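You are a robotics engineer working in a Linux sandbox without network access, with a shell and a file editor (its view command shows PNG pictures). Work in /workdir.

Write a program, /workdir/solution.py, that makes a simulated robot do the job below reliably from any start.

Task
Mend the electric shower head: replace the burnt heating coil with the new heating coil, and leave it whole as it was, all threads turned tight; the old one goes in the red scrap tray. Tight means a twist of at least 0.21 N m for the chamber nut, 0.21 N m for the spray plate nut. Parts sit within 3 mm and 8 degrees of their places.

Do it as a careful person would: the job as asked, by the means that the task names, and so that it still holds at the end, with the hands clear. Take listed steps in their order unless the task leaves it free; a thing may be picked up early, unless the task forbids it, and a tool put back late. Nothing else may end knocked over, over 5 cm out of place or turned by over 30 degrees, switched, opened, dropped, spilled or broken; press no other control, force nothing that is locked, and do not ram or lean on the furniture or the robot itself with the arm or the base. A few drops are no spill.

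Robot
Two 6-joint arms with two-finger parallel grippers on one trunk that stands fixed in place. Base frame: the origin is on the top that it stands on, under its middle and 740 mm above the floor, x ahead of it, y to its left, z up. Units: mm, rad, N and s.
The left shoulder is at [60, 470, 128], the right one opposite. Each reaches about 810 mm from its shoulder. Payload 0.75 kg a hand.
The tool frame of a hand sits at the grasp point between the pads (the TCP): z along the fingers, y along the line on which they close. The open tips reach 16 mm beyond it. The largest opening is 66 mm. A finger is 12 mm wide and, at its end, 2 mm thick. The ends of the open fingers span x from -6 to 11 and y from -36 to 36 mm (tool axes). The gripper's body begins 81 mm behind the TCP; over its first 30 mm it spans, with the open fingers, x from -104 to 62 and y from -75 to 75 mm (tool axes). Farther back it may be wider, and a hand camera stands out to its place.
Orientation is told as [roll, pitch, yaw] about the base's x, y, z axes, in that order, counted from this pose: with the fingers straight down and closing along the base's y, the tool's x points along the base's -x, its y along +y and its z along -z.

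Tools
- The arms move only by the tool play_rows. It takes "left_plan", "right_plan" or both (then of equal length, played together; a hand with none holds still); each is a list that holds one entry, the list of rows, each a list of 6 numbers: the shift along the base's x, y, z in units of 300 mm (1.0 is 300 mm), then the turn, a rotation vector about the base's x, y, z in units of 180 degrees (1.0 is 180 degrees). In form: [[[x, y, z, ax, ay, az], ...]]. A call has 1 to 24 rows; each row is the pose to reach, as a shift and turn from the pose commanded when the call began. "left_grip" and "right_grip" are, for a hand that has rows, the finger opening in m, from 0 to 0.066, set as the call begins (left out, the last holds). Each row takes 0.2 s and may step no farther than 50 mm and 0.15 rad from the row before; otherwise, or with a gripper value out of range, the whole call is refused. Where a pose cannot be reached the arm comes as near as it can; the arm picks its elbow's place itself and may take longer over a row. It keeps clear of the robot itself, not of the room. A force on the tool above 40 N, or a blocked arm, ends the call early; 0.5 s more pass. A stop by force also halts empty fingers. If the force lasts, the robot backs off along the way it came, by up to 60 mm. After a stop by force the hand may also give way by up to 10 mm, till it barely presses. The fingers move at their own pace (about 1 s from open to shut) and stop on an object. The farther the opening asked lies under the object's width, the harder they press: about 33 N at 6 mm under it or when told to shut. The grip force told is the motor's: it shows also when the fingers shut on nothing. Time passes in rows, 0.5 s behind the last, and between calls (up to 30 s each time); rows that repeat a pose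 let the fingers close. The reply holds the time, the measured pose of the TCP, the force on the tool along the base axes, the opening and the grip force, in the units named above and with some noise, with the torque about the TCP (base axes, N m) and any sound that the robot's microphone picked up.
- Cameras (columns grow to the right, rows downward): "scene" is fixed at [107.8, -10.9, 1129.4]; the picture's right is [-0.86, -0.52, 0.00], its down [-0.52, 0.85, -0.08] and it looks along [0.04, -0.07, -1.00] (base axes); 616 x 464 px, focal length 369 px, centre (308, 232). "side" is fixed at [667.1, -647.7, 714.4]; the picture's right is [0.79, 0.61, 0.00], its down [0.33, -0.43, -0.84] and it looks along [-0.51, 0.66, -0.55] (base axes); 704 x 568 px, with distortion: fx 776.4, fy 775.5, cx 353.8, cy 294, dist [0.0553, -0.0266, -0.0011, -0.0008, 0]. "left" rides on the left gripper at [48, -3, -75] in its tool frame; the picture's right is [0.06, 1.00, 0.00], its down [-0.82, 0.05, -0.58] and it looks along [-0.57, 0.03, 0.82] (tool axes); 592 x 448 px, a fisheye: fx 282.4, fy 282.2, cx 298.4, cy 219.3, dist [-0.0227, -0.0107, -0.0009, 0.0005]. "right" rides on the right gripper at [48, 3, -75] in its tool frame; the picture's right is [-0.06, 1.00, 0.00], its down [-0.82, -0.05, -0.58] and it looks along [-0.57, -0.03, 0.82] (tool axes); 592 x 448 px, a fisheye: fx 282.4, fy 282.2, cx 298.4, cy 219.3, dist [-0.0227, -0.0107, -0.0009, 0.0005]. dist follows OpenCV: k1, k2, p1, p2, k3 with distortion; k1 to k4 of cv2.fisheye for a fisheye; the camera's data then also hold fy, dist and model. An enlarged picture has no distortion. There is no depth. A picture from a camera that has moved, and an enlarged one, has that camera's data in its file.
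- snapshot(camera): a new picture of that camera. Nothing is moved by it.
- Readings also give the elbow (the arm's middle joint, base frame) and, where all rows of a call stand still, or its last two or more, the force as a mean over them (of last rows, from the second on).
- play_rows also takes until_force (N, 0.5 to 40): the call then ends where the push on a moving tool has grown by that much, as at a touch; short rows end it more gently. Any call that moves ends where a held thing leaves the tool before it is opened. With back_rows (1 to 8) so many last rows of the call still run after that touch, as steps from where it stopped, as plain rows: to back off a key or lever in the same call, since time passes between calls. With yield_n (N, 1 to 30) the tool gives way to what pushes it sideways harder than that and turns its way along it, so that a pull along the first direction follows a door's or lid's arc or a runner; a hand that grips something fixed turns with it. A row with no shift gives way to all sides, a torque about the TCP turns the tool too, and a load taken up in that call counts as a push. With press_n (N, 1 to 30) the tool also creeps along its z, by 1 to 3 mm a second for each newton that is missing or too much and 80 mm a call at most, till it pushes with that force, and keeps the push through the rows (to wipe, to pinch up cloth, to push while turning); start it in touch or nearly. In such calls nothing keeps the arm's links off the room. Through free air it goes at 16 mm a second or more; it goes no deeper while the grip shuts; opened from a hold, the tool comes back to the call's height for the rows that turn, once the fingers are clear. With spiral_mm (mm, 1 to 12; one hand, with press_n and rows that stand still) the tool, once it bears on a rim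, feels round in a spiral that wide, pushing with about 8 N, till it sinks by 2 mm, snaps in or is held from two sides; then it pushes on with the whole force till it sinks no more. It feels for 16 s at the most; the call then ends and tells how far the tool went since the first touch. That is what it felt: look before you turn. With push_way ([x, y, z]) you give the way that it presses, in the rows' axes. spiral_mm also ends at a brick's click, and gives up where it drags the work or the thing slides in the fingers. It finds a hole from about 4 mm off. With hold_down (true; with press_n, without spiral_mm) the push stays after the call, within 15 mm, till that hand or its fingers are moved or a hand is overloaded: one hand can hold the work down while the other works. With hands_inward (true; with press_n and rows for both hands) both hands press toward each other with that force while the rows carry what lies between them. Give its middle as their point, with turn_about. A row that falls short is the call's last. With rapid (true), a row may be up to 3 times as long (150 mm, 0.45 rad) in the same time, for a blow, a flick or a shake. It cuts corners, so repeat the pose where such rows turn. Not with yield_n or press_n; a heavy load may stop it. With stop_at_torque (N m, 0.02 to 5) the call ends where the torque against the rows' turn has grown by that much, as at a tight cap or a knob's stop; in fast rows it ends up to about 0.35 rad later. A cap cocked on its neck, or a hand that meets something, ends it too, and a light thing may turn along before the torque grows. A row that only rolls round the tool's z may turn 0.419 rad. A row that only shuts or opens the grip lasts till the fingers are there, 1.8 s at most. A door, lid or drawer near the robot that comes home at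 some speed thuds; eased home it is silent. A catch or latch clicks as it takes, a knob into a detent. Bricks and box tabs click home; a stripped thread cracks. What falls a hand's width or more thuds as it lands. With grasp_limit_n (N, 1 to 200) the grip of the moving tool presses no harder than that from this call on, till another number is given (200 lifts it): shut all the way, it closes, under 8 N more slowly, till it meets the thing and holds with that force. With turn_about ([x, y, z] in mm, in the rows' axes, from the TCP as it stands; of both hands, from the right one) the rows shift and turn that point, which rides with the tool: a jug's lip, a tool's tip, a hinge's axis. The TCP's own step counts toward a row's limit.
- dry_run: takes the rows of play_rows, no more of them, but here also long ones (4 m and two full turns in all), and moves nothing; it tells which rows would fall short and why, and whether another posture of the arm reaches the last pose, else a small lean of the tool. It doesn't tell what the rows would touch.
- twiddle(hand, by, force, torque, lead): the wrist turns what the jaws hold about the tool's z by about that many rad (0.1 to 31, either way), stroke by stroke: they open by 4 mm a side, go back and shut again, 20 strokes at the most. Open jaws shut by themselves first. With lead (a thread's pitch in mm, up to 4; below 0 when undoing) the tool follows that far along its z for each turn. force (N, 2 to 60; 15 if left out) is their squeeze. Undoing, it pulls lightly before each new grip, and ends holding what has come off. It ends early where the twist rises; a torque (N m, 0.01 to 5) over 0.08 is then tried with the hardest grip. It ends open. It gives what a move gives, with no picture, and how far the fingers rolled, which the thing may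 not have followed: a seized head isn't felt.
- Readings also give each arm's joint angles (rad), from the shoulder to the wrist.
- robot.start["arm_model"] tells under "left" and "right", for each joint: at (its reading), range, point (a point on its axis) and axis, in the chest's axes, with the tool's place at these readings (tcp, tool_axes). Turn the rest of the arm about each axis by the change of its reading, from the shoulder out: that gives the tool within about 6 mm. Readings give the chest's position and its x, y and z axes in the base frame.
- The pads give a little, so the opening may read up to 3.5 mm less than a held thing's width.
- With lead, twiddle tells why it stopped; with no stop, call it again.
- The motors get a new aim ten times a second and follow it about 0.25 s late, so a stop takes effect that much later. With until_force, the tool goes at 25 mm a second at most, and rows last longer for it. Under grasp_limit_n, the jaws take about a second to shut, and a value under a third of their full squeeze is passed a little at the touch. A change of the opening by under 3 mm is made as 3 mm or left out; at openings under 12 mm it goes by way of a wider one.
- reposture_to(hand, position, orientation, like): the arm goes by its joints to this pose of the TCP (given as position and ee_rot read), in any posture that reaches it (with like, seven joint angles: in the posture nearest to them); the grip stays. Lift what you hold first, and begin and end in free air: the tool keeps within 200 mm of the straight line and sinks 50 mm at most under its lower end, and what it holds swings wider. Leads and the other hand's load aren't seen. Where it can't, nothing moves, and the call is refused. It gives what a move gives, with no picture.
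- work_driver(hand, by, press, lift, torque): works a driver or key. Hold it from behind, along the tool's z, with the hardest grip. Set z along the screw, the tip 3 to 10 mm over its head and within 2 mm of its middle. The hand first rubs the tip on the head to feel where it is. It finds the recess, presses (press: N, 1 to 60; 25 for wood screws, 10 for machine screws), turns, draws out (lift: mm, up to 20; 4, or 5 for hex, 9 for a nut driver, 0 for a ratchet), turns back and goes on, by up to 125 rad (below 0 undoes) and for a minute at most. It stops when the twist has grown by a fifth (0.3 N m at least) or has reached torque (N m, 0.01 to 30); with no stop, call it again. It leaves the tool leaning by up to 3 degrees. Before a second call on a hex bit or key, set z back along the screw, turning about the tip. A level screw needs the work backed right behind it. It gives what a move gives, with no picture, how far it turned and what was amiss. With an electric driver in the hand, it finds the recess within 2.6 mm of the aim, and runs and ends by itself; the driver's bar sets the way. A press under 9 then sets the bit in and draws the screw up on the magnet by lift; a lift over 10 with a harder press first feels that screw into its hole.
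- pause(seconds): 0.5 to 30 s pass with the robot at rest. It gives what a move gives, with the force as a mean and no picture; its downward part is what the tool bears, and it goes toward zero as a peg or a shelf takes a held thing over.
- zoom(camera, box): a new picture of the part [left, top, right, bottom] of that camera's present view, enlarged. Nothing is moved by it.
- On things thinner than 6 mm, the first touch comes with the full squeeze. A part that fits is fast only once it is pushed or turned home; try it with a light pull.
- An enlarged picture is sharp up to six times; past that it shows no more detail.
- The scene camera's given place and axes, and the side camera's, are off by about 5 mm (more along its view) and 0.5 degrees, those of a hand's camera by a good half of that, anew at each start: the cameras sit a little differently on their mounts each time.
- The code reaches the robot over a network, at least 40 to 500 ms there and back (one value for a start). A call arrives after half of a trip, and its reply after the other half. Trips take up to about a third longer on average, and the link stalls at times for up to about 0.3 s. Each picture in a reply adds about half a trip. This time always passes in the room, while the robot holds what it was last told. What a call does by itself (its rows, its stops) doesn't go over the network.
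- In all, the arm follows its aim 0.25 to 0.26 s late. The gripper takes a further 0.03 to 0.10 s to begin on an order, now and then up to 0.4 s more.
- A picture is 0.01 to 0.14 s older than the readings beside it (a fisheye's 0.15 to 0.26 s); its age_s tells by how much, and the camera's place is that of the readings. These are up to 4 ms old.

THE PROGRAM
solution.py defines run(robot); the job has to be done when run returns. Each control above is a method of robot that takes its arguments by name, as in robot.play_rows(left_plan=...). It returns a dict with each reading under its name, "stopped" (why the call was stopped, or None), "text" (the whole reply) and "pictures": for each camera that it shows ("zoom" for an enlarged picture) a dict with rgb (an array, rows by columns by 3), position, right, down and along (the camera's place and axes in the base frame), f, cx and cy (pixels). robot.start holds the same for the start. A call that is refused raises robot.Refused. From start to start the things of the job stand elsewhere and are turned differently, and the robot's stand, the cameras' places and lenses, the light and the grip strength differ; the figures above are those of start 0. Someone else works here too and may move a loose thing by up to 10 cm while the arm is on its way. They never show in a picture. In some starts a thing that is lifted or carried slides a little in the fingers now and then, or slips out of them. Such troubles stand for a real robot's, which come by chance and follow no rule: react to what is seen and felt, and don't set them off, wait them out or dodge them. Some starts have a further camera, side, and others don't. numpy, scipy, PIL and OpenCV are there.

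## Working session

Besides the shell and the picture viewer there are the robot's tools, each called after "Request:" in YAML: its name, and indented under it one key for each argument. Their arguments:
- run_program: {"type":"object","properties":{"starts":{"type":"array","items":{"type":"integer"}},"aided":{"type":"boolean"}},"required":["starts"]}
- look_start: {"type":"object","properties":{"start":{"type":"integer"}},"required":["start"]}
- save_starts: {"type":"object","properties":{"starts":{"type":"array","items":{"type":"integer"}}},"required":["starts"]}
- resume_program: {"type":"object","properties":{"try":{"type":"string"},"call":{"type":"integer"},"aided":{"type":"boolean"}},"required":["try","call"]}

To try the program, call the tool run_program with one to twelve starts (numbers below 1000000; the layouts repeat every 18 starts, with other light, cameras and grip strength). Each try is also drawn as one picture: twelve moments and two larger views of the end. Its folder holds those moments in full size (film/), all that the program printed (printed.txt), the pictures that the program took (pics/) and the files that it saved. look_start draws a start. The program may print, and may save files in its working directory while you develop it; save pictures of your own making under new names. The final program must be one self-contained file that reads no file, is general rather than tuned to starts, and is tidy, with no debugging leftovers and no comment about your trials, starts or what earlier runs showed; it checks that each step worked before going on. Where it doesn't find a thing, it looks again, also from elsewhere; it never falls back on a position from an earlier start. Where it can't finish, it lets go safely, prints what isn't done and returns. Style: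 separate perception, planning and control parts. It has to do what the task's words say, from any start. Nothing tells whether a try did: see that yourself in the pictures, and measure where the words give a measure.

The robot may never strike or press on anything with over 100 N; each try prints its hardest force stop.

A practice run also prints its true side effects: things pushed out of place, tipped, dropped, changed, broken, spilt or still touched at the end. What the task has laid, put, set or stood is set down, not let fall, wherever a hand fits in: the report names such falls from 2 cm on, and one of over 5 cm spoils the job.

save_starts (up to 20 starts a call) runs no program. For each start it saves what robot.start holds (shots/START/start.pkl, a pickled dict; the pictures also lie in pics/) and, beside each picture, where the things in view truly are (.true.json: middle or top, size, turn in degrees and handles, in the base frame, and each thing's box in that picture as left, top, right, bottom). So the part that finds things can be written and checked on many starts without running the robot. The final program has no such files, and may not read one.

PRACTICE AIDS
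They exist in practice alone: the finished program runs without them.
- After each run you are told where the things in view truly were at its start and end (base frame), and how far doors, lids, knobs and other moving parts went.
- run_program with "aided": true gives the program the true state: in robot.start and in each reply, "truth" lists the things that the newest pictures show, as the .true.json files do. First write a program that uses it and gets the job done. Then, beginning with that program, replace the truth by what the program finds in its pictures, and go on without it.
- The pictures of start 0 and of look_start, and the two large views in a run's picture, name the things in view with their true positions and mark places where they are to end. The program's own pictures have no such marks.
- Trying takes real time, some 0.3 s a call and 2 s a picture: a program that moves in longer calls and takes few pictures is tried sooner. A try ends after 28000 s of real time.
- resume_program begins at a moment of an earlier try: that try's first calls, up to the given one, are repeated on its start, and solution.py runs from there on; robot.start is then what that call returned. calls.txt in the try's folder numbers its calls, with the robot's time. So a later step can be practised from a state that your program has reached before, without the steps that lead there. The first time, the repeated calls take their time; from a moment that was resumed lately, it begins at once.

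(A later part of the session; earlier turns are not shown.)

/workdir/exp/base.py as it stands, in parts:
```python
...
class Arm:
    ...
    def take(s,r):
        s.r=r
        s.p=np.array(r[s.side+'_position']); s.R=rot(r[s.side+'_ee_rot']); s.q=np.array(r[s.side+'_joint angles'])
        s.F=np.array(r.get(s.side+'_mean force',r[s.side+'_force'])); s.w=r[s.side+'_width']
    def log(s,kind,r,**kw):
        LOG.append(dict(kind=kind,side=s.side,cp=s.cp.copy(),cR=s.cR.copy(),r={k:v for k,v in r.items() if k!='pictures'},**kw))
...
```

```bash
cd /workdir; ls runs; d=$(ls -d runs/*start2 | tail -1); cat $d/printed.txt | cut -c1-200; ls $d
```

```text
002_start2
003_start2
004_start2
004_start5
004_start9
 left t 6.0 cmd [135.   7. 213.] p [134.6   9.2 213. ] err [-0.4  2.2  0. ] [0.4  0.05 0.06] F [-1.93 11.05 -5.29] T [-0.26, 0.02, -0.06] w 65.9 0.1
 left t 8.0 cmd [135.   7. 183.] p [134.9   7.2 181.2] err [-0.1  0.2 -1.8] [ 0.28  0.03 -0.  ] F [ 0.9  -3.98  3.8 ] T [0.21, 0.14, 0.02] w 65.9 0.0
 left t 9.9 cmd [135.   7. 158.] p [134.8   7.2 157. ] err [-0.2  0.2 -1. ] [-0.11 -0.01  0.  ] F [ 0.4  -1.76  3.97] T [0.25, 0.07, -0.01] w 65.9 0.1
 left t 11.9 cmd [135.   7. 183.] p [134.2  10.3 173.1] err [-0.8  3.3 -9.9] [1.19 0.14 0.  ] F [-0.89  5.78 -4.36] T [-0.23, 0.03, 0.0] w 65.9 0.1
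 left t 14.1 cmd [175.   7. 183.] p [173.2   9.4 178.6] err [-1.8  2.4 -4.4] [ 0.4   0.05 -0.11] F [-2.76 11.34 -4.17] T [-0.22, -0.01, -0.01] w 65.9 0.0
 left t 16.9 cmd [135.  47. 183.] p [136.1  46.4 173.5] err [ 1.1 -0.6 -9.5] [ 1.37  0.16 -0.11] F [  2.19 -11.63   2.5 ] T [0.21, 0.06, 0.0] w 65.9 0.0
 left t 19.6 cmd [135. -13. 183.] p [134.7 -11.4 179.5] err [-0.3  1.6 -3.5] [ 0.4   0.05 -0.11] F [-1.44 12.48 -4.64] T [-0.25, 0.04, 0.0] w 65.9 0.1
 left t 22.4 cmd [135.   7. 183.] p [134.1   5.9 171.2] err [ -0.9  -1.1 -11.8] [ 1.54 -0.1  -0.41] F [  2.   -14.01   2.76] T [0.14, -0.03, 0.01] w 65.9 0.0
 left t 26.5 cmd [135.   7. 183.] p [134.3   6.  171. ] err [ -0.7  -1.  -12. ] [1.36 0.39 0.07] F [ 1.48 -8.66  0.41] T [-0.02, -0.04, 0.0] w 65.9 0.0
 left t 29.3 cmd [135.   7. 183.] p [135.1   6.3 171.3] err [  0.1  -0.7 -11.7] [ 1.37  0.17 -0.  ] F [  1.24 -10.57   2.14] T [0.09, 0.12, 0.0] w 65.9 0.0
 left t 31.1 cmd [135.   7. 183.] p [134.1   5.9 172. ] err [ -0.9  -1.1 -11. ] [ 1.28  0.44 -0.34] F [  1.29 -13.04   2.62] T [0.16, 0.08, 0.02] w 65.9 0.1
 left t 33.2 cmd [135.   7. 183.] p [134.4   8.5 176. ] err [-0.6  1.5 -7. ] [ 0.72 -0.2   0.06] F [-2.13  7.   -4.12] T [-0.05, -0.12, 0.03] w 65.9 0.1
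 left t 35.4 cmd [135.   7. 183.] p [135.3   8.7 179.3] err [ 0.3  1.7 -3.7] [0.44 0.17 0.08] F [-1.84 11.23 -3.36] T [0.07, 0.1, -0.03] w 65.9 0.1
 left t 37.5 cmd [135.   7. 183.] p [133.2   6.9 171.3] err [ -1.8  -0.1 -11.7] [1.21 0.03 0.02] F [  1.73 -12.33   2.3 ] T [0.24, 0.03, 0.03] w 65.9 0.2
 left t 39.1 cmd [135.   7. 183.] p [133.    9.  178.2] err [-2.   2.  -4.8] [0.38 0.22 0.  ] F [-2.12 10.64 -3.75] T [-0.24, 0.04, 0.0] w 65.9 0.1
step0 left t 40.5 cmd [137.   7. 183.] p [135.    9.  178.5] err [-2.   2.  -4.5] [0.26 0.26 0.  ] F [-1.87  9.31 -3.25] T [-0.12, 0.05, -0.02] w 65.9 0.1
step0 left t 41.7 cmd [139.   7. 183.] p [136.7   8.3 178.2] err [-2.3  1.3 -4.8] [0.26 0.26 0.  ] F [-2.03 10.81 -4.22] T [-0.26, 0.03, 0.02] w 65.9 0.1
step0 left t 42.9 cmd [141.   7. 183.] p [138.6   8.5 178. ] err [-2.4  1.5 -5. ] [0.26 0.26 0.  ] F [-1.94 10.54 -3.45] T [-0.18, -0.02, 0.02] w 65.9 0.1
step0 left t 44.1 cmd [143.   7. 183.] p [141.2   8.1 177.7] err [-1.8  1.1 -5.3] [ 0.32  0.21 -0.11] F [-1.72  8.75 -2.37] T [-0.14, 0.01, 0.02] w 65.9 0.1
step0 left t 45.3 cmd [145.   7. 183.] p [143.1   8.4 177.9] err [-1.9  1.4 -5.1] [ 0.26  0.26 -0.06] F [-2.   10.4  -3.67] T [-0.19, 0.0, -0.05] w 65.9 0.0
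step0 left t 46.6 cmd [143.   7. 183.] p [143.2   8.3 178. ] err [ 0.2  1.3 -5. ] [ 0.26  0.26 -0.06] F [-1.35  7.21 -2.4 ] T [-0.14, 0.01, 0.0] w 65.9 0.0
step0 left t 47.9 cmd [141.   7. 183.] p [141.9   8.2 178.3] err [ 0.9  1.2 -4.7] [0.38 0.22 0.  ] F [-1.6  10.76 -4.16] T [-0.28, -0.02, 0.0] w 65.9 0.2
step0 left t 49.1 cmd [139.   7. 183.] p [139.5   7.8 178.4] err [ 0.5  0.8 -4.6] [0.38 0.22 0.06] F [-1.65  9.29 -3.32] T [-0.23, -0.01, 0.05] w 65.9 0.0
step0 left t 50.3 cmd [137.   7. 183.] p [136.8   7.2 178.4] err [-0.2  0.2 -4.6] [0.38 0.22 0.  ] F [-0.6   4.99 -1.96] T [-0.12, 0.01, -0.01] w 65.9 0.0
step0 left t 51.5 cmd [135.   7. 183.] p [136.3   6.9 178.4] err [ 1.3 -0.1 -4.6] [0.38 0.22 0.06] F [ 0.68 -2.58  1.13] T [0.01, 0.04, 0.0] w 65.9 0.1
step0 left t 52.7 cmd [133.   7. 183.] p [133.3   6.7 178.4] err [ 0.3 -0.3 -4.6] [0.38 0.22 0.  ] F [ 0.71 -2.6   1.3 ] T [0.02, 0.07, -0.03] w 65.9 0.0
step0 left t 53.9 cmd [131.   7. 183.] p [131.4   6.8 177.5] err [ 0.4 -0.2 -5.5] [0.6  0.25 0.  ] F [ 1.11 -7.44  2.96] T [0.2, 0.05, -0.01] w 65.9 0.1
step0 left t 55.1 cmd [129.   7. 183.] p [129.6   6.8 177.4] err [ 0.6 -0.2 -5.6] [0.6  0.25 0.  ] F [ 0.95 -5.02  1.81] T [0.09, 0.03, -0.02] w 65.9 0.0
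step0 left t 56.4 cmd [127.   7. 183.] p [128.1   6.2 177.3] err [ 1.1 -0.8 -5.7] [0.49 0.23 0.  ] F [ 1.06 -7.31  3.34] T [0.22, 0.07, 0.01] w 65.9 0.0
step0 left t 57.7 cmd [129.   7. 183.] p [128.1   6.3 177.3] err [-0.9 -0.7 -5.7] [0.6  0.25 0.  ] F [ 0.16 -0.56 -0.15] T [-0.02, 0.0, -0.02] w 65.9 0.0
step0 left t 58.9 cmd [131.   7. 183.] p [128.7   6.5 177.1] err [-2.3 -0.5 -5.9] [ 0.54  0.3  -0.11] F [-0.17 -1.34  0.75] T [-0.01, 0.03, 0.01] w 65.9 0.1
step0 left t 60.1 cmd [133.   7. 183.] p [130.6   6.7 177.2] err [-2.4 -0.3 -5.8] [ 0.48  0.29 -0.11] F [-0.81  3.64 -1.86] T [-0.14, -0.01, 0.01] w 65.9 0.1
step0 left t 61.3 cmd [135.   7. 183.] p [133.7   6.9 177.3] err [-1.3 -0.1 -5.7] [0.49 0.23 0.  ] F [-0.42  0.42 -0.27] T [0.01, 0.04, 0.01] w 65.9 0.0
step1 left t 62.7 cmd [135.   9. 183.] p [133.5   8.5 175.6] err [-1.5 -0.5 -7.4] [ 0.77  0.32 -0.11] F [ 1.35 -8.8   2.88] T [0.25, 0.08, 0.05] w 65.9 0.1
step1 left t 63.9 cmd [135.  11. 183.] p [133.5  10.2 171.3] err [ -1.5  -0.8 -11.7] [ 1.29  0.33 -0.11] F [  1.72 -12.43   2.4 ] T [0.15, 0.01, 0.02] w 65.9 0.0
step1 left t 65.1 cmd [135.  13. 183.] p [133.3  12.1 171.3] err [ -1.7  -0.9 -11.7] [ 1.4   0.34 -0.11] F [  1.98 -13.77   2.48] T [0.22, 0.07, 0.04] w 65.9 0.0
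step1 left t 66.3 cmd [135.  15. 183.] p [133.1  14.  171. ] err [ -1.9  -1.  -12. ] [ 1.4   0.34 -0.11] F [  1.88 -13.63   2.57] T [0.25, 0.06, 0.02] w 65.9 0.0
step1 left t 67.5 cmd [135.  17. 183.] p [132.9  15.8 172. ] err [ -2.1  -1.2 -11. ] [ 1.4   0.34 -0.11] F [  2.18 -13.24   3.08] T [0.24, 0.08, -0.02] w 65.9 0.0
step1 left t 68.9 cmd [135.  15. 183.] p [132.9  15.9 172.2] err [ -2.1   0.9 -10.8] [ 1.28  0.39 -0.05] F [-0.13 -1.23 -2.27] T [-0.08, 0.03, 0.02] w 65.9 0.0
step1 left t 70.1 cmd [135.  13. 183.] p [133.2  14.8 174. ] err [-1.8  1.8 -9. ] [1.   0.29 0.  ] F [-0.93  5.06 -3.74] T [-0.18, 0.02, 0.02] w 65.9 0.0
step1 left t 71.3 cmd [135.  11. 183.] p [133.7  13.3 176.6] err [-1.3  2.3 -6.4] [ 0.54  0.3  -0.06] F [-1.42  8.49 -3.93] T [-0.22, 0.0, 0.04] w 65.9 0.0
step1 left t 72.6 cmd [135.   9. 183.] p [133.5  11.7 178.7] err [-1.5  2.7 -4.3] [0.26 0.26 0.  ] F [-1.81 10.6  -4.16] T [-0.22, -0.01, 0.0] w 65.9 0.0
step1 left t 73.8 cmd [135.   7. 183.] p [134.    9.7 178.5] err [-1.   2.7 -4.5] [0.38 0.22 0.  ] F [-1.76 11.12 -3.95] T [-0.23, -0.01, 0.0] w 65.9 0.0
step1 left t 75.0 cmd [135.   5. 183.] p [134.5   7.9 178.7] err [-0.5  2.9 -4.3] [0.38 0.22 0.  ] F [-1.66 11.28 -4.32] T [-0.21, -0.03, 0.02] w 65.9 0.1
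step1 left t 76.2 cmd [135.   3. 183.] p [134.7   5.1 179.1] err [-0.3  2.1 -3.9] [0.26 0.21 0.  ] F [-1.63 11.68 -4.61] T [-0.26, -0.03, 0.0] w 65.9 0.1
step1 left t 77.4 cmd [135.   1. 183.] p [135.4   2.3 178.7] err [ 0.4  1.3 -4.3] [0.26 0.21 0.  ] F [-2.12 11.59 -3.74] T [-0.27, -0.02, -0.02] w 65.9 0.1
step1 left t 78.6 cmd [135.  -1. 183.] p [135.5   0.5 178.1] err [ 0.5  1.5 -4.9] [0.26 0.21 0.  ] F [-1.61 11.87 -4.55] T [-0.24, -0.06, -0.01] w 65.9 0.0
step1 left t 80.0 cmd [135.   1. 183.] p [135.4   0.5 178.1] err [ 0.4 -0.5 -4.9] [0.26 0.21 0.  ] F [ 0.26 -0.96  0.99] T [-0.01, 0.03, -0.03] w 65.9 0.1
step1 left t 81.2 cmd [135.   3. 183.] p [135.3   1.8 175.3] err [ 0.3 -1.2 -7.7] [0.66 0.25 0.  ] F [ 1.37 -9.16  3.24] T [0.24, 0.06, 0.01] w 65.9 0.0
step1 left t 82.4 cmd [135.   5. 183.] p [135.    3.6 172.6] err [  0.   -1.4 -10.4] [1.17 0.37 0.  ] F [  1.97 -12.46   3.21] T [0.23, 0.0, -0.03] w 65.9 0.1
step1 left t 83.6 cmd [135.   7. 183.] p [134.7   5.1 169.3] err [ -0.3  -1.9 -13.7] [1.46 0.35 0.  ] F [  2.35 -14.15   2.71] T [0.24, 0.06, 0.01] w 65.9 0.0
step2 left t 85.0 cmd [135.   7. 185.] p [134.8   5.6 170.8] err [ -0.2  -1.4 -14.2] [ 1.28  0.39 -0.05] F [  1.9  -11.91   1.01] T [-0.15, -0.01, 0.01] w 65.9 0.0
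step2 left t 86.2 cmd [135.   7. 187.] p [134.8   6.  171.2] err [ -0.2  -1.  -15.8] [ 1.34  0.39 -0.05] F [ 1.63 -8.74 -0.78] T [-0.24, -0.04, 0.01] w 65.9 0.0
step2 left t 87.4 cmd [135.   7. 189.] p [134.2   7.3 171.9] err [ -0.8   0.3 -17.1] [1.74 0.44 0.  ] F [ 0.09 -0.51 -4.61] T [-0.23, -0.02, -0.01] w 65.9 0.1
step2 left t 88.6 cmd [135.   7. 191.] p [134.1   7.8 174. ] err [ -0.9   0.8 -17. ] [1.85 0.46 0.  ] F [ 0.21 -0.29 -5.04] T [-0.26, -0.01, 0.01] w 65.9 0.1
step2 left t 89.8 cmd [135.   7. 193.] p [134.4   8.2 175.9] err [ -0.6   1.2 -17.1] [ 1.97  0.41 -0.05] F [-0.07 -0.75 -5.02] T [-0.22, 0.01, 0.03] w 65.9 0.0
step2 left t 91.2 cmd [135.   7. 191.] p [134.3   8.2 176.3] err [ -0.7   1.2 -14.7] [1.86 0.4  0.  ] F [ 0.36 -2.69 -2.33] T [0.12, 0.04, -0.02] w 65.9 0.1
step2 left t 92.4 cmd [135.   7. 189.] p [134.4   7.4 176.7] err [ -0.6   0.4 -12.3] [ 1.57  0.42 -0.05] F [ 0.76 -6.62  0.2 ] T [0.25, 0.05, 0.01] w 65.9 0.2
step2 left t 93.6 cmd [135.   7. 187.] p [134.6   6.3 176.7] err [ -0.4  -0.7 -10.3] [1.17 0.32 0.  ] F [  1.95 -10.82   2.46] T [0.25, 0.05, -0.03] w 65.9 0.1
step2 left t 94.8 cmd [135.   7. 185.] p [134.7   6.9 172.4] err [ -0.3  -0.1 -12.6] [1.34 0.39 0.  ] F [  2.15 -13.51   3.12] T [0.25, 0.05, 0.01] w 65.9 0.0
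step2 left t 96.0 cmd [135.   7. 183.] p [134.7   6.7 172.5] err [ -0.3  -0.3 -10.5] [1.17 0.37 0.  ] F [  2.23 -12.1    3.08] T [0.23, 0.04, 0.01] w 65.9 0.0
step2 left t 97.2 cmd [135.   7. 181.] p [134.5   6.9 170. ] err [ -0.5  -0.1 -11. ] [1.17 0.37 0.  ] F [  1.84 -12.53   3.16] T [0.26, 0.06, 0.02] w 65.9 0.0
step2 left t 98.4 cmd [135.   7. 179.] p [134.5   6.7 169.9] err [-0.5 -0.3 -9.1] [1.05 0.36 0.  ] F [  2.33 -11.82   3.2 ] T [0.25, 0.04, -0.01] w 65.9 0.1
step2 left t 99.6 cmd [135.   7. 177.] p [134.5   6.7 167.5] err [-0.5 -0.3 -9.5] [1.05 0.36 0.  ] F [  2.08 -11.58   2.95] T [0.2, 0.03, -0.01] w 65.9 0.0
step2 left t 100.8 cmd [135.   7. 175.] p [134.3   6.8 165.9] err [-0.7 -0.2 -9.1] [0.94 0.34 0.  ] F [  1.89 -11.06   3.03] T [0.24, 0.05, -0.03] w 65.9 0.1
step2 left t 102.2 cmd [135.   7. 177.] p [134.2   6.9 165.9] err [ -0.8  -0.1 -11.1] [0.94 0.34 0.  ] F [ 1.37 -6.69  0.55] T [-0.1, -0.05, 0.01] w 65.9 0.0
step2 left t 103.4 cmd [135.   7. 179.] p [134.1   7.3 166.1] err [ -0.9   0.3 -12.9] [1.06 0.3  0.  ] F [ 1.04 -7.06 -0.97] T [-0.26, -0.02, 0.0] w 65.9 0.0
step2 left t 104.6 cmd [135.   7. 181.] p [134.2   8.8 166.7] err [ -0.8   1.8 -14.3] [1.46 0.35 0.  ] F [-0.09 -0.35 -4.03] T [-0.23, -0.05, 0.02] w 65.9 0.0
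step2 left t 105.8 cmd [135.   7. 183.] p [134.    8.7 169.7] err [ -1.    1.7 -13.3] [1.46 0.35 0.  ] F [-0.39  1.86 -4.5 ] T [-0.22, -0.02, 0.04] w 65.9 0.0
 right t 116.8 cmd [135. -13. 213.] p [134.7 -16.7 208.9] err [-0.3 -3.7 -4.1] [-0.45  0.58 -0.29] F [ -1.94 -10.21  -4.53] T [0.17, -0.03, 0.01] w 65.9 0.0
 right t 118.8 cmd [135. -13. 183.] p [135.1 -14.3 183.8] err [ 0.1 -1.3  0.8] [-0.06  0.47 -0.4 ] F [0.78 2.5  3.46] T [-0.16, 0.03, 0.0] w 65.9 0.0
 right t 120.8 cmd [135. -13. 158.] p [135.  -14.5 158.8] err [ 0.  -1.5  0.8] [ 0.06  0.45 -0.29] F [0.17 0.96 3.5 ] T [-0.17, 0.02, -0.04] w 65.9 0.1
 right t 122.7 cmd [135. -13. 183.] p [134.8 -15.8 177.5] err [-0.2 -2.8 -5.5] [-0.63  0.54 -0.29] F [-1.31 -9.28 -3.95] T [0.2, -0.05, 0.02] w 65.9 0.0
 right t 124.9 cmd [175. -13. 183.] p [173.2 -16.6 179.1] err [-1.8 -3.6 -3.9] [-0.43  0.69 -0.29] F [ -2.67 -10.73  -4.21] T [0.19, -0.05, -0.02] w 65.9 0.1
 right t 127.7 cmd [135. -53. 183.] p [136.3 -52.4 172.5] err [  1.3   0.6 -10.5] [-1.23  0.79 -0.06] F [ 2.34 11.66  2.23] T [-0.16, 0.04, 0.03] w 65.9 0.1
 right t 130.4 cmd [135.   7. 183.] p [134.2   2.9 177.5] err [-0.8 -4.1 -5.5] [-0.45  0.57 -0.06] F [ -1.76 -11.72  -3.96] T [0.18, -0.02, -0.01] w 65.9 0.0
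 right t 133.2 cmd [135. -13. 183.] p [134.1 -11.6 170.6] err [ -0.9   1.4 -12.4] [-1.6   0.97  0.1 ] F [ 2.25 13.31  2.26] T [-0.05, 0.06, -0.02] w 65.9 0.0
 right t 137.4 cmd [135. -13. 183.] p [134.5 -14.1 171.2] err [ -0.5  -1.1 -11.8] [-1.28  0.36  0.24] F [ 0.45  2.33 -2.13] T [0.14, 0.06, 0.01] w 65.9 0.0
 right t 140.1 cmd [135. -13. 183.] p [133.8 -13.3 171.7] err [ -1.2  -0.3 -11.3] [-1.03  0.53 -0.29] F [1.2  7.69 0.76] T [-0.19, 0.12, -0.03] w 65.9 0.1
 right t 141.9 cmd [135. -13. 183.] p [133.2 -14.1 176.2] err [-1.8 -1.1 -6.8] [-0.53  0.35  0.06] F [0.41 1.63 0.29] T [0.02, -0.13, -0.01] w 65.9 0.0
 right t 144.1 cmd [135. -13. 183.] p [133.4 -13.6 175.4] err [-1.6 -0.6 -7.6] [-0.88  0.85  0.34] F [ 0.22  2.29 -0.29] T [-0.17, 0.1, 0.0] w 65.9 0.0
 right t 146.0 cmd [135. -13. 183.] p [133.9 -15.  179.2] err [-1.1 -2.  -3.8] [-0.58  0.47  0.03] F [ -2.1  -12.73  -4.05] T [0.2, -0.13, 0.0] w 65.9 0.0
 right t 148.2 cmd [135. -13. 183.] p [134.2 -12.3 171. ] err [ -0.8   0.7 -12. ] [-1.32  0.56  0.17] F [ 1.91 11.6   1.99] T [-0.19, 0.04, 0.0] w 65.9 0.1
 right t 149.8 cmd [135. -13. 183.] p [133.6 -14.8 178.7] err [-1.4 -1.8 -4.3] [-0.05  0.58  0.23] F [-1.48 -9.9  -3.16] T [0.19, -0.02, 0.01] w 65.9 0.2
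calls.txt
film
film.png
log.pkl
pics
printed.txt
solution.py
```

```bash
cd /workdir; cat > tools/cam.py <<'E'
import numpy as np, cv2, json
from PIL import Image
from scipy.spatial.transform import Rotation as Ro
def load(path):
    p=json.load(open(path.replace('.png','.json'))); p['rgb']=np.array(Image.open(path).convert('RGB')); return p
class Cam:
    def __init__(s,p):
        s.rgb=p['rgb']; s.o=np.array(p['position'],float)
        M=np.array([p['right'],p['down'],p['along']],float).T
        u,_,v=np.linalg.svd(M); s.R=u@v
        s.f=np.array([p['f'],p.get('fy',p['f'])]); s.c=np.array([p['cx'],p['cy']]); s.model=p.get('model'); s.k=np.array(p.get('dist',[]))
    def proj_c(s,X):
        X=np.atleast_2d(X)
        if s.model=='fisheye':
            r=np.hypot(X[:,0],X[:,1])+1e-12; t=np.arctan2(r,X[:,2]); k=s.k; t2=t*t
            d=t*(1+t2*(k[0]+t2*(k[1]+t2*(k[2]+t2*k[3]))))
            x=X[:,:2]*(d/r)[:,None]
        else:
            x=X[:,:2]/X[:,2:]
            if s.model=='radial':
                k=s.k; r2=(x**2).sum(1); g=1+k[0]*r2+k[1]*r2**2+k[4]*r2**3
                x=np.c_[x[:,0]*g+2*k[2]*x[:,0]*x[:,1]+k[3]*(r2+2*x[:,0]**2),x[:,1]*g+k[2]*(r2+2*x[:,1]**2)+2*k[3]*x[:,0]*x[:,1]]
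        return x*s.f+s.c
    def proj(s,P): return s.proj_c((np.atleast_2d(P)-s.o)@s.R)
    def ray_c(s,uv):
        x=(np.atleast_2d(uv)-s.c)/s.f
        if s.model=='fisheye':
            d=np.hypot(*x.T)+1e-12; t=d.copy(); k=s.k
            for _ in range(8):
                t2=t*t; t=d/(1+t2*(k[0]+t2*(k[1]+t2*(k[2]+t2*k[3]))))
            return np.c_[x*(np.sin(t)/d)[:,None],np.cos(t)]
        if s.model=='radial':
            x=cv2.undistortPoints(x[:,None,:],np.eye(3),s.k)[:,0]
        v=np.c_[x,np.ones(len(x))]; return v/np.linalg.norm(v,axis=1)[:,None]
    def ray(s,uv): return s.ray_c(uv)@s.R.T
    def plane(s,uv,z):
        v=s.ray(uv); return s.o+v*((z-s.o[2])/v[:,2])[:,None]
def dots(rgb,size=9,thr=40,amax=200):
    g=cv2.cvtColor(rgb,cv2.COLOR_RGB2GRAY)
    cl=cv2.morphologyEx(g,cv2.MORPH_CLOSE,cv2.getStructuringElement(cv2.MORPH_ELLIPSE,(size,size)))
    b=cl.astype(float)-g
    n,l,st,c=cv2.connectedComponentsWithStats(((b>thr)&(cl>130)).astype(np.uint8))
    out=[]
    for i in range(1,n):
        x,y,w,h,a=st[i]
        if a>amax or max(w,h)>size or x<2 or y<2: continue
        sub=np.clip(b[y-1:y+h+1,x-1:x+w+1]-10,0,None); yy,xx=np.mgrid[y-1:y-1+sub.shape[0],x-1:x-1+sub.shape[1]]
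        out.append([(sub*xx).sum()/sub.sum(),(sub*yy).sum()/sub.sum()])
    return np.array(out)
E
cat > /tmp/a.py <<'E'
import sys; sys.path.insert(0,'tools')
from cam import *
from scipy.optimize import least_squares
for f in ['012','006']:
  c=Cam(load(f'runs/002_start2/pics/{f}_zoom.png'))
  d=dots(c.rgb,15)
  P=c.plane(d,104)[:,:2]
  ce=np.array([135,7.]); P=P[np.linalg.norm(P-ce,axis=1)<60]; ce=P.mean(0)
  for it in range(5):
    r=np.linalg.norm(P-ce,axis=1); m=(r>40)&(r<49)
    s=least_squares(lambda x:np.linalg.norm(P[m]-x[:2],axis=1)-x[2],[*ce,44],loss='soft_l1',f_scale=.3).x; ce=s[:2]
  print(s)
  r=np.linalg.norm(P-ce,axis=1); a=np.degrees(np.arctan2(*(P-ce).T[::-1]))+75
  for lo,hi in ((20,31),(31,40),(40,49)):
    m=(r>lo)&(r<hi); print(m.sum(),np.median(r[m]).round(2),np.sort(a[m]%360).round(1))
E
python3 /tmp/a.py
```

```text
[134.80855353   8.41992985  43.6673423 ]
31 27.03 [ 17.3  35.4  43.7  53.4  54.8  67.8  71.5  89.4 103.1 107.4 121.4 125.5
 127.1 132.4 138.9 143.5 150.4 161.5 179.4 197.3 215.3 233.4 251.5 269.5
 287.4 305.5 314.1 320.9 323.4 341.5 359.4]
28 35.34 [ 12.2  25.1  38.   50.8  63.7  76.6  89.4 102.2 115.2 128.1 140.8 153.7
 166.6 179.4 192.2 205.1 218.  230.8 243.7 256.7 269.5 282.2 295.2 308.1
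 320.9 333.7 346.6 359.4]
36 43.67 [  9.4  19.4  29.3  39.3  49.4  59.4  69.4  79.4  89.4  99.4 109.4 119.5
 129.5 139.5 149.4 159.4 169.4 179.4 189.4 199.3 209.4 219.4 229.4 239.4
 249.5 259.4 269.5 279.5 289.4 299.5 309.5 319.5 329.5 339.5 349.4 359.4]
[146.50903448   6.54567146  44.04200401]
20 27.24 [ 54.2  71.8  89.7 107.7 125.4 125.9 144.  162.1 180.1 197.9 215.9 233.8
 238.5 251.7 269.7 287.7 305.8 324.  341.3 342.1]
28 35.65 [  0.   12.7  25.7  38.5  51.2  64.   76.9  89.7 102.5 115.5 128.5 141.4
 154.3 167.3 180.1 192.8 205.7 218.4 231.2 244.  256.9 269.6 282.5 295.4
 308.4 321.3 334.2 347.2]
36 44.02 [  0.   10.   19.9  29.9  39.8  49.8  59.8  69.7  79.7  89.7  99.7 109.7
 119.8 129.9 140.  150.  160.1 170.1 180.1 190.  199.9 209.9 219.8 229.8
 239.7 249.7 259.7 269.7 279.7 289.7 299.8 309.8 319.9 330.  340.1 350. ]
```

```bash
cd /workdir; cat > tools/plate.py <<'E'
from cam import *
from scipy.optimize import least_squares
from scipy.spatial import cKDTree
def pattern():
    return np.array([[r*np.cos(2*np.pi*k/n),r*np.sin(2*np.pi*k/n),0] for r,n in ((27.24,20),(35.62,28),(44,36)) for k in range(n)])
PAT=pattern()
def plate_pose(c,ce,yaw,z=104):
    """pose of plate in reading frame: returns origin,R"""
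    d=dots(c.rgb,9,30)
    P=c.plane(d,z)[:,:2]; keep=np.linalg.norm(P-ce,axis=1)<75; d=d[keep]; P=P[keep]
    best=None
    tree=cKDTree(P)
    for dx in np.arange(-25,26,1.5):
      for dy in np.arange(-25,26,1.5):
        r=np.linalg.norm(P-ce-[dx,dy],axis=1)
        for sc in (.92,.96,1,1.04,1.08):
            e=np.min(np.abs(r[:,None]/sc-[27.24,35.62,44]),1); s=np.exp(-e**2/2).sum()
            if best is None or s>best[0]: best=(s,dx,dy,sc)
    _,dx,dy,sc=best
    o=np.r_[ce+[dx,dy],z]; o=c.o+(o-c.o)/sc
    v=c.ray(d)
    def loc(x):
        R=Ro.from_rotvec([x[3],x[4],0]).as_matrix(); n=R[:,2]
        X=c.o+v*(((x[:3]-c.o)@n)/(v@n))[:,None]
        return (X-x[:3])@R
    def f(x):
        r=np.linalg.norm(loc(x)[:,:2],axis=1); e=r[:,None]-[27.24,35.62,44]
        return e[np.arange(len(e)),np.abs(e).argmin(1)]
    x=np.r_[o,0,0]
    for fs in (1,.2): x=least_squares(f,x,loss='cauchy',f_scale=fs,x_scale=[1,1,1,.01,.01]).x
    L=loc(x)[:,:2]; ok=np.abs(f(x))<.7
    T=cKDTree(PAT[:,:2])
    ys=yaw+np.radians(np.arange(-20,20,.5))
    sc=[np.minimum(T.query(L[ok]@Ro.from_rotvec([0,0,y]).as_matrix()[:2,:2])[0],2).sum() for y in ys]
    y=ys[np.argmin(sc)]
    dist,idx=T.query(L@Ro.from_rotvec([0,0,y]).as_matrix()[:2,:2]); ok=dist<1.2
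    R=Ro.from_rotvec([x[3],x[4],0])*Ro.from_rotvec([0,0,y])
    g=lambda x:(c.proj(x[:3]+(Ro.from_rotvec(x[3:])*R).apply(PAT[idx[ok]]))-d[ok]).ravel()
    s=least_squares(g,np.r_[x[:3],0,0,0],loss='soft_l1',f_scale=.2,x_scale=[1,1,1,.01,.01,.01])
    return s.x[:3],(Ro.from_rotvec(s.x[3:])*R).as_matrix(),ok.sum(),np.sqrt(np.mean(s.fun**2))
E
cat > /tmp/a.py <<'E'
import sys,pickle; sys.path.insert(0,'tools')
from plate import *
np.set_printoptions(suppress=True,linewidth=200)
out={}
for st in (2,5,9):
    D=pickle.load(open(f'runs/004_start{st}/log.pkl','rb'))
    T={t['name']:t for t in D['start']['truth']}['spray plate']
    ce=np.array(T['centre'][:2]); yaw=np.radians(T['yaw'])
    print('start',st)
    rows=[]
    for e in D['log']:
        if e['kind']!='snap': continue
        c=Cam(e['pic'])
        o,R,n,rms=plate_pose(c,ce,yaw)
        # true = E * reading
        Rt=Ro.from_rotvec([0,0,yaw]).as_matrix()
        E=Rt@R.T
        side=e['side']; p=np.array(e['r'][side+'_position'])
        pt=E@(p-o)+np.r_[ce,104]
        rows.append(dict(side=side,p=p,pt=pt,E=E,r=e['r'],cp=e['cp'],cR=e['cR']))
        if st!=9 or len(rows)%4==0: print(side[0],p,'dp',(pt-p).round(1),'dR',np.degrees(Ro.from_matrix(E).as_rotvec()).round(2),n,round(rms,2),np.array(e['r'][side+'_joint angles'])[[0,1,3,4,5,6]].round(2))
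    out[st]=rows
pickle.dump(out,open('/tmp/cal.pkl','wb'))
E
python3 /tmp/a.py
```

```text
start 2
l [134.6   9.2 213. ] dp [ 0.4  7.4 -3. ] dR [ 0.18  1.88 -1.23] 84 0.13 [ 1.41  0.39  1.08  0.    1.68 -0.04]
l [134.9   7.2 181.2] dp [ 0.2  7.1 -3.2] dR [ 0.35  1.88 -1.01] 84 0.12 [ 1.41  0.39  1.18  0.    1.57 -0.04]
l [134.8   7.2 157. ] dp [ 0.3  7.1 -3.1] dR [ 0.31  1.85 -0.87] 80 0.09 [ 1.41  0.39  1.26  0.    1.48 -0.04]
l [134.2  10.3 173.1] dp [ 0.2  7.1 -3.3] dR [ 0.38  1.86 -0.95] 82 0.11 [ 1.41  0.39  1.21  0.    1.56 -0.04]
l [173.2   9.4 178.6] dp [ 0.2  6.9 -2.9] dR [ 0.24  1.9  -1.02] 74 0.11 [ 1.33  0.42  1.16  0.    1.58 -0.12]
l [136.1  46.4 173.5] dp [-0.3  7.2 -3.5] dR [ 0.24  1.94 -0.87] 80 0.13 [ 1.4   0.27  1.4   0.    1.5  -0.06]
l [134.7 -11.4 179.5] dp [ 0.5  7.2 -3.1] dR [ 0.35  1.78 -1.1 ] 84 0.1 [ 1.42  0.47  1.06 -0.    1.61 -0.04]
l [134.1   5.9 171.2] dp [ 0.4  6.4 -3.1] dR [ 0.62  1.62 -0.98] 84 0.15 [ 1.42  0.42  1.18 -0.    1.57  0.56]
l [134.3   6.  171. ] dp [ 0.8  7.7 -3.1] dR [ 0.35  2.21 -0.95] 83 0.16 [ 1.41  0.41  1.18  0.    1.57 -0.64]
l [135.1   6.3 171.3] dp [ 0.2  7.1 -3.1] dR [ 0.38  1.89 -1.03] 83 0.12 [ 1.41  0.41  1.18 -0.    1.57 -0.04]
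l [134.1   5.9 172. ] dp [ 1.   7.8 -4.6] dR [ 0.88  1.83 -0.75] 79 0.13 [ 1.49  0.41  1.2  -0.19  1.57  0.04]
l [134.4   8.5 176. ] dp [ 0.1  6.5 -1.6] dR [-0.21  1.85 -1.09] 81 0.17 [ 1.33  0.41  1.19  0.19  1.58 -0.12]
l [135.3   8.7 179.3] dp [ 0.5  7.4 -2. ] dR [ 0.31  2.24 -1.11] 84 0.11 [ 1.41  0.56  0.93 -0.01  1.86 -0.04]
l [133.2   6.9 171.3] dp [ 0.4  6.8 -3.9] dR [ 0.37  1.56 -0.83] 80 0.09 [ 1.41  0.3   1.37  0.    1.35 -0.04]
l [133.    9.  178.2] dp [ 0.2  7.1 -3.1] dR [ 0.29  1.81 -0.98] 84 0.16 [ 1.41  0.39  1.2   0.    1.56 -0.04]
l [143.1   8.4 177.9] dp [ 0.2  6.8 -3.1] dR [ 0.32  1.81 -0.98] 83 0.13 [ 1.39  0.39  1.19  0.    1.56 -0.06]
l [128.1   6.2 177.3] dp [ 0.4  6.9 -3.1] dR [ 0.43  1.81 -1.02] 84 0.13 [ 1.42  0.4   1.19  0.    1.57 -0.03]
l [133.7   6.9 177.3] dp [ 0.1  7.  -3.3] dR [ 0.42  1.79 -0.97] 84 0.14 [ 1.41  0.4   1.19  0.    1.57 -0.04]
l [132.9  15.8 172. ] dp [ 0.1  7.1 -3.2] dR [ 0.31  1.88 -0.9 ] 81 0.14 [ 1.41  0.37  1.24  0.    1.55 -0.04]
l [135.5   0.5 178.1] dp [ 0.3  7.  -3.1] dR [ 0.34  1.82 -1.04] 84 0.1 [ 1.41  0.42  1.15  0.    1.58 -0.04]
l [134.7   5.1 169.3] dp [ 0.3  7.1 -3.2] dR [ 0.35  1.82 -0.94] 83 0.12 [ 1.41  0.42  1.18  0.    1.57 -0.04]
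l [134.4   8.2 175.9] dp [ 0.2  7.  -3.2] dR [ 0.41  1.86 -0.97] 83 0.11 [ 1.41  0.41  1.17  0.    1.59 -0.04]
l [134.3   6.8 165.9] dp [ 0.3  7.  -3.3] dR [ 0.38  1.87 -0.92] 83 0.19 [ 1.41  0.41  1.21  0.    1.54 -0.04]
l [134.    8.7 169.7] dp [ 0.2  7.  -3.3] dR [ 0.38  1.87 -0.97] 82 0.12 [ 1.41  0.4   1.2   0.    1.56 -0.04]
r [134.7 -16.7 208.9] dp [-5.7 12.2  2.3] dR [ 2.36 -4.55  4.25] 84 0.11 [ 1.4   0.36  1.14  0.01  1.65 -0.04]
r [135.1 -14.3 183.8] dp [-6.2 12.5  2.4] dR [ 2.35 -4.59  4.66] 82 0.11 [ 1.4   0.36  1.22  0.01  1.56 -0.04]
r [135.  -14.5 158.8] dp [-6.3 12.4  2.3] dR [ 2.34 -4.52  5.04] 80 0.12 [ 1.4   0.36  1.3   0.01  1.48 -0.04]
r [134.8 -15.8 177.5] dp [-6.2 12.6  2.1] dR [ 2.33 -4.61  4.7 ] 81 0.1 [ 1.4   0.37  1.24  0.01  1.55 -0.04]
r [173.2 -16.6 179.1] dp [-5.4 12.2  1.7] dR [ 2.02 -4.74  4.63] 72 0.12 [ 1.32  0.39  1.19  0.01  1.57 -0.12]
r [136.3 -52.4 172.5] dp [-5.  12.1  1.6] dR [ 2.22 -4.59  5.11] 78 0.14 [ 1.39  0.25  1.43  0.01  1.49 -0.06]
r [134.2   2.9 177.5] dp [-6.6 12.5  2. ] dR [ 2.38 -4.49  4.55] 84 0.11 [ 1.41  0.44  1.13  0.01  1.59 -0.04]
r [134.1 -11.6 170.6] dp [-5.8 11.9  1.8] dR [ 2.11 -4.41  4.75] 84 0.14 [ 1.4   0.4   1.21  0.01  1.56 -0.65]
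r [134.5 -14.1 171.2] dp [-6.  13.6  2. ] dR [ 2.41 -4.68  4.82] 81 0.15 [1.41 0.38 1.23 0.   1.55 0.55]
r [133.8 -13.3 171.7] dp [-6.2 12.6  2.2] dR [ 2.33 -4.53  4.76] 81 0.11 [ 1.41  0.38  1.23  0.01  1.55 -0.04]
r [133.2 -14.1 176.2] dp [-5.2 11.1 -1. ] dR [ 2.43 -4.75  4.21] 80 0.15 [ 1.32  0.38  1.23  0.2   1.57 -0.13]
r [133.4 -13.6 175.4] dp [-7.6 14.1  4.8] dR [ 2.19 -4.22  5.28] 78 0.11 [ 1.49  0.38  1.24 -0.18  1.55  0.04]
r [133.9 -15.  179.2] dp [-6.4 13.1  0.2] dR [ 2.35 -3.98  4.19] 84 0.09 [ 1.41  0.53  0.98 -0.    1.84 -0.04]
r [134.2 -12.3 171. ] dp [-7.  12.   3.2] dR [ 2.3  -4.89  5.08] 80 0.1 [ 1.4   0.28  1.39  0.01  1.35 -0.05]
r [133.6 -14.8 178.7] dp [-5.8 12.2  2.1] dR [ 2.38 -4.53  4.71] 81 0.11 [ 1.41  0.36  1.24  0.01  1.54 -0.05]
start 5
l [136.2 -19.8 207.9] dp [-3.8  1.1  0.4] dR [-0.48  1.96 -2.35] 84 0.09 [ 1.42  0.52  0.89  0.    1.74 -0.03]
l [136.5 -22.6 177.9] dp [-3.8  0.8  0.1] dR [-0.56  2.08 -2.15] 84 0.08 [ 1.42  0.52  0.99  0.    1.64 -0.03]
l [136.6 -21.9 151.9] dp [-4.   0.7 -0. ] dR [-0.56  2.02 -1.95] 80 0.15 [ 1.42  0.52  1.08  0.    1.56 -0.03]
l [136.5 -21.1 172.7] dp [-3.6  0.7  0.1] dR [-0.54  2.07 -2.08] 84 0.12 [ 1.42  0.52  1.01  0.    1.63 -0.03]
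l [175.8 -21.7 178.9] dp [-3.6  0.5  0.5] dR [-0.54  1.94 -2.19] 78 0.13 [ 1.34  0.55  0.94 -0.    1.66 -0.11]
l [138.3  17.  171.2] dp [-4.   0.8 -0.1] dR [-0.57  2.08 -1.9 ] 80 0.09 [ 1.4   0.38  1.24 -0.    1.55 -0.05]
l [138.5 -40.8 177.9] dp [-3.8  0.8  0.2] dR [-0.59  2.03 -2.26] 84 0.08 [ 1.42  0.61  0.84 -0.    1.7  -0.03]
l [136.8 -22.7 168.1] dp [-2.6 -0.2  0.1] dR [-0.46  2.01 -2.12] 84 0.11 [ 1.42  0.54  0.99 -0.01  1.64  0.56]
l [135.9 -23.1 169.4] dp [-4.2  2.   0.2] dR [-0.53  2.23 -2.1 ] 84 0.1 [ 1.42  0.54  0.99  0.    1.64 -0.63]
l [136.  -22.9 169.9] dp [-3.7  0.8  0.2] dR [-0.54  2.07 -2.1 ] 84 0.1 [ 1.42  0.53  0.99  0.    1.64 -0.04]
l [136.3 -22.3 168.8] dp [-3.8  1.5 -1.8] dR [ 0.02  2.19 -2.02] 80 0.1 [ 1.5   0.53  1.01 -0.2   1.63  0.03]
l [136.6 -21.6 177.1] dp [-3.7  0.7  1.7] dR [-1.22  1.92 -2.12] 82 0.09 [ 1.34  0.53  0.98  0.19  1.66 -0.09]
l [136.8 -21.5 179.2] dp [-3.3  1.1  0.1] dR [-0.59  2.56 -2.38] 84 0.09 [ 1.42  0.73  0.63 -0.    1.98 -0.04]
l [136.7 -23.1 169. ] dp [-3.8  0.9  0.3] dR [-0.53  1.69 -1.91] 80 0.08 [ 1.42  0.41  1.2   0.    1.41 -0.04]
l [137.4 -21.  179.4] dp [-3.7  0.9  0.1] dR [-0.54  1.96 -2.14] 84 0.09 [ 1.42  0.51  1.   -0.    1.64 -0.04]
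l [145.1 -20.3 178.8] dp [-3.5  1.   0.1] dR [-0.6   2.04 -2.15] 84 0.1 [ 1.4   0.52  0.99 -0.    1.64 -0.05]
l [130.3 -22.2 177. ] dp [-4.   0.8  0.3] dR [-0.55  2.03 -2.14] 84 0.1 [ 1.43  0.52  1.   -0.    1.64 -0.02]
l [135.3 -21.6 177.6] dp [-3.8  0.8  0.1] dR [-0.54  2.03 -2.15] 84 0.08 [ 1.42  0.52  0.99  0.    1.64 -0.03]
l [135.9 -12.8 168.6] dp [-3.8  0.7  0.3] dR [-0.53  2.08 -2.06] 82 0.14 [ 1.42  0.49  1.06  0.    1.61 -0.04]
l [138.3 -27.6 178.8] dp [-3.6  0.9  0.1] dR [-0.65  2.07 -2.19] 84 0.08 [ 1.42  0.54  0.95  0.    1.66 -0.04]
l [137.3 -22.6 169.3] dp [-3.6  0.7  0.1] dR [-0.56  2.11 -2.1 ] 84 0.1 [ 1.42  0.54  0.99  0.    1.65 -0.04]
l [137.2 -22.  179.5] dp [-3.7  0.9  0.1] dR [-0.59  2.13 -2.18] 84 0.09 [ 1.42  0.54  0.96  0.    1.68 -0.04]
l [137.4 -22.  163.4] dp [-4.   0.8 -0.1] dR [-0.54  2.08 -2.08] 84 0.15 [ 1.42  0.53  1.02  0.    1.62 -0.04]
l [137.4 -22.  170.9] dp [-4.   0.7 -0. ] dR [-0.53  2.1  -2.11] 84 0.1 [ 1.42  0.53  1.    0.    1.64 -0.04]
r [137.1 -46.6 210.3] dp [-2.5  7.2  0.7] dR [ 1.83 -0.76 -1.39] 84 0.1 [ 1.39  0.25  1.3   0.    1.6  -0.05]
r [137.5 -43.5 185.7] dp [-2.8  7.1  0.5] dR [ 1.75 -0.79 -1.33] 83 0.18 [ 1.39  0.25  1.38  0.    1.5  -0.05]
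r [137.5 -43.1 160.3] dp [-2.9  7.3  0.5] dR [ 1.68 -0.83 -1.32] 80 0.09 [ 1.39  0.26  1.45  0.    1.42 -0.05]
r [137.3 -43.9 178.3] dp [-2.9  7.3  0.3] dR [ 1.71 -0.82 -1.32] 81 0.1 [ 1.39  0.26  1.39  0.    1.5  -0.05]
r [175.3 -44.3 179.6] dp [-1.9  6.9  0.4] dR [ 1.73 -1.   -1.37] 73 0.07 [ 1.31  0.29  1.35  0.    1.51 -0.14]
r [137.4 -81.2 176.5] dp [-2.7  6.8  0.2] dR [ 1.68 -0.8  -1.26] 79 0.12 [ 1.37  0.14  1.56  0.    1.45 -0.08]
r [137.7 -24.9 179.5] dp [-2.7  7.1  0.5] dR [ 1.77 -0.83 -1.35] 84 0.09 [ 1.4   0.33  1.29  0.    1.53 -0.05]
r [134.7 -41.3 173.1] dp [-4.4  8.8  0.1] dR [ 1.54 -0.78 -1.39] 80 0.08 [ 1.4   0.28  1.38  0.    1.5  -0.65]
r [136.1 -42.7 174.3] dp [-2.5  5.9  0.2] dR [ 1.73 -0.88 -1.31] 81 0.09 [ 1.4   0.28  1.38 -0.    1.5   0.55]
r [135.3 -41.8 174.7] dp [-2.9  7.3  0.2] dR [ 1.71 -0.86 -1.32] 81 0.09 [ 1.4   0.28  1.38  0.    1.5  -0.05]
r [134.9 -42.9 178.8] dp [-1.8  6.6 -0.4] dR [ 1.38 -0.95 -1.65] 77 0.18 [ 1.31  0.28  1.38  0.2   1.52 -0.16]
r [136.6 -40.9 176.9] dp [-4.3  7.5  0.9] dR [ 1.99 -0.64 -0.97] 80 0.12 [ 1.48  0.27  1.39 -0.19  1.5   0.04]
r [134.1 -43.8 180.3] dp [-2.9  7.8 -1.2] dR [ 1.62 -1.11 -1.29] 84 0.1 [ 1.4   0.4   1.18 -0.01  1.76 -0.05]
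r [135.  -41.2 173.6] dp [-2.9  6.8  1.2] dR [ 1.82 -0.63 -1.31] 80 0.08 [ 1.4   0.18  1.52  0.01  1.31 -0.06]
r [135.4 -44.8 179.5] dp [-2.8  7.3  0.5] dR [ 1.72 -0.83 -1.32] 81 0.1 [ 1.4   0.26  1.4   0.    1.49 -0.05]
start 9
l [169.8   3.5 173.6] dp [0.9 5.7 0.5] dR [0.15 1.74 2.3 ] 83 0.13 [ 1.34  0.44  1.13  0.    1.58 -0.11]
l [167.9   0.9 171.7] dp [-0.7  4.8  0.6] dR [0.4  1.68 2.28] 84 0.11 [ 1.35  0.46  1.11 -0.01  1.6   0.49]
l [169.    3.4 181.3] dp [1.9 5.2 2.3] dR [0.15 1.8  2.2 ] 81 0.13 [ 1.26  0.46  1.1   0.19  1.63 -0.18]
l [177.3   3.7 180.5] dp [0.7 6.  0.8] dR [0.11 1.78 2.24] 84 0.11 [ 1.32  0.44  1.12  0.    1.59 -0.13]
l [170.2  -4.1 180.4] dp [1.2 5.8 0.7] dR [0.17 1.77 2.19] 84 0.09 [ 1.34  0.46  1.08  0.    1.6  -0.11]
l [169.    3.2 172.7] dp [1.  5.7 0.6] dR [0.15 1.71 2.28] 83 0.11 [ 1.34  0.44  1.13  0.    1.59 -0.11]
r [169.2 -19.7 179.6] dp [ 1.6 -2.1  0.2] dR [0.95 2.31 2.66] 81 0.11 [ 1.33  0.37  1.22  0.    1.55 -0.12]
r [169.6 -17.8 171.9] dp [ 1.  -1.8  0.1] dR [0.83 2.52 2.63] 78 0.1 [ 1.33  0.39  1.21  0.01  1.56 -0.72]
r [168.7 -17.6 172.7] dp [ 2.1 -2.5 -1.2] dR [0.19 2.45 2.48] 77 0.11 [ 1.42  0.38  1.24 -0.19  1.53 -0.04]
```

```bash
cd /workdir; cat > tools/kin.py <<'E'
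import numpy as np
from scipy.spatial.transform import Rotation as Ro
R0=np.diag([-1.,1,-1])
def rot(rpy): return Ro.from_euler('xyz',rpy).as_matrix()@R0
J=[0,1,3,4,5,6]
class Kin:
    def __init__(s,m,chest):
        s.at=np.array(m['at'])[J]; s.pt=np.array(m['point'])[J]+chest; ax=np.array(m['axis'])[J]; s.ax=ax/np.linalg.norm(ax,axis=1)[:,None]
        s.tcp=np.array(m['tcp'])+chest; u,_,v=np.linalg.svd(np.array(m['tool_axes']).T); s.R=u@v; s.rng=np.array(m['range'])[J]
    def fk(s,q,jac=False):
        R=np.eye(3); t=np.zeros(3); A=[];P=[]
        for i in range(6):
            A.append(R@s.ax[i]); P.append(R@s.pt[i]+t)
            Ri=Ro.from_rotvec(s.ax[i]*(q[i]-s.at[i])).as_matrix()
            t=t+R@(s.pt[i]-Ri@s.pt[i]); R=R@Ri
        p=R@s.tcp+t
        if jac:
            A=np.array(A); return p,R@s.R,np.r_[np.cross(A,p-np.array(P)).T,A.T]
        return p,R@s.R
    def ik(s,p,R,q):
        q=np.array(q,float)
        for _ in range(30):
            a,B,Jm=s.fk(q,True); e=np.r_[p-a,Ro.from_matrix(R@B.T).as_rotvec()]
            if np.abs(e).max()<1e-6: break
            q+=np.linalg.solve(Jm,e)
        return q
E
cat > /tmp/a.py <<'E'
import sys,pickle; sys.path.insert(0,'tools')
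from kin import *
np.set_printoptions(suppress=True,linewidth=200)
import matplotlib; matplotlib.use('Agg'); import matplotlib.pyplot as plt
fig,ax=plt.subplots(6,2,figsize=(18,13))
for k,st in enumerate((2,9)):
    D=pickle.load(open(f'runs/004_start{st}/log.pkl','rb'))
    K=Kin(D['start']['arm_model']['left'],np.array([0,0,128.]))
    Q=[];C=[];T=[];E=[]
    for e in D['log']:
        if e['kind']!='rows' or e['side']!='left': continue
        r=e['r']; q=np.array(r['left_joint angles'])[J]
        p,R,Jm=K.fk(q,True); E.append(p-r['left_position'])
        qm=K.ik(np.array(r['left_position']),rot(r['left_ee_rot']),q)
        qc=K.ik(e['cp'],e['cR'],q); Q.append(qm);C.append(qc)
        T.append(Jm.T@np.r_[np.array(r.get('left_mean force',r['left_force']))/1000,r['left_ft_torque']])
    Q=np.array(Q)[1:-2];C=np.array(C)[1:-2];T=np.array(T)[1:-2]; print(np.mean(E,0),np.std(E,0))
    for j in range(6):
        a=ax[j,k]; a.plot((Q-C)[:,j]*1000,'o-',label='err'); a.plot(np.clip(np.r_[0,np.diff(Q[:,j])]*1000,-15,15),'x',label='dq');a.plot(np.clip(np.r_[0,np.diff(C[:,j])]*1000,-15,15),'+',label='dc'); a.plot(T[:,j]*(3 if j<3 else 30),'-',label='tau'); a.grid()
ax[0,0].legend(); plt.tight_layout(); plt.savefig('v/a.png',dpi=100)
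E
python3 /tmp/a.py
```

```text
Traceback (most recent call last):
  File "/tmp/a.py", line 4, in <module>
    import matplotlib; matplotlib.use('Agg'); import matplotlib.pyplot as plt
    ^^^^^^^^^^^^^^^^^
ModuleNotFoundError: No module named 'matplotlib'
```

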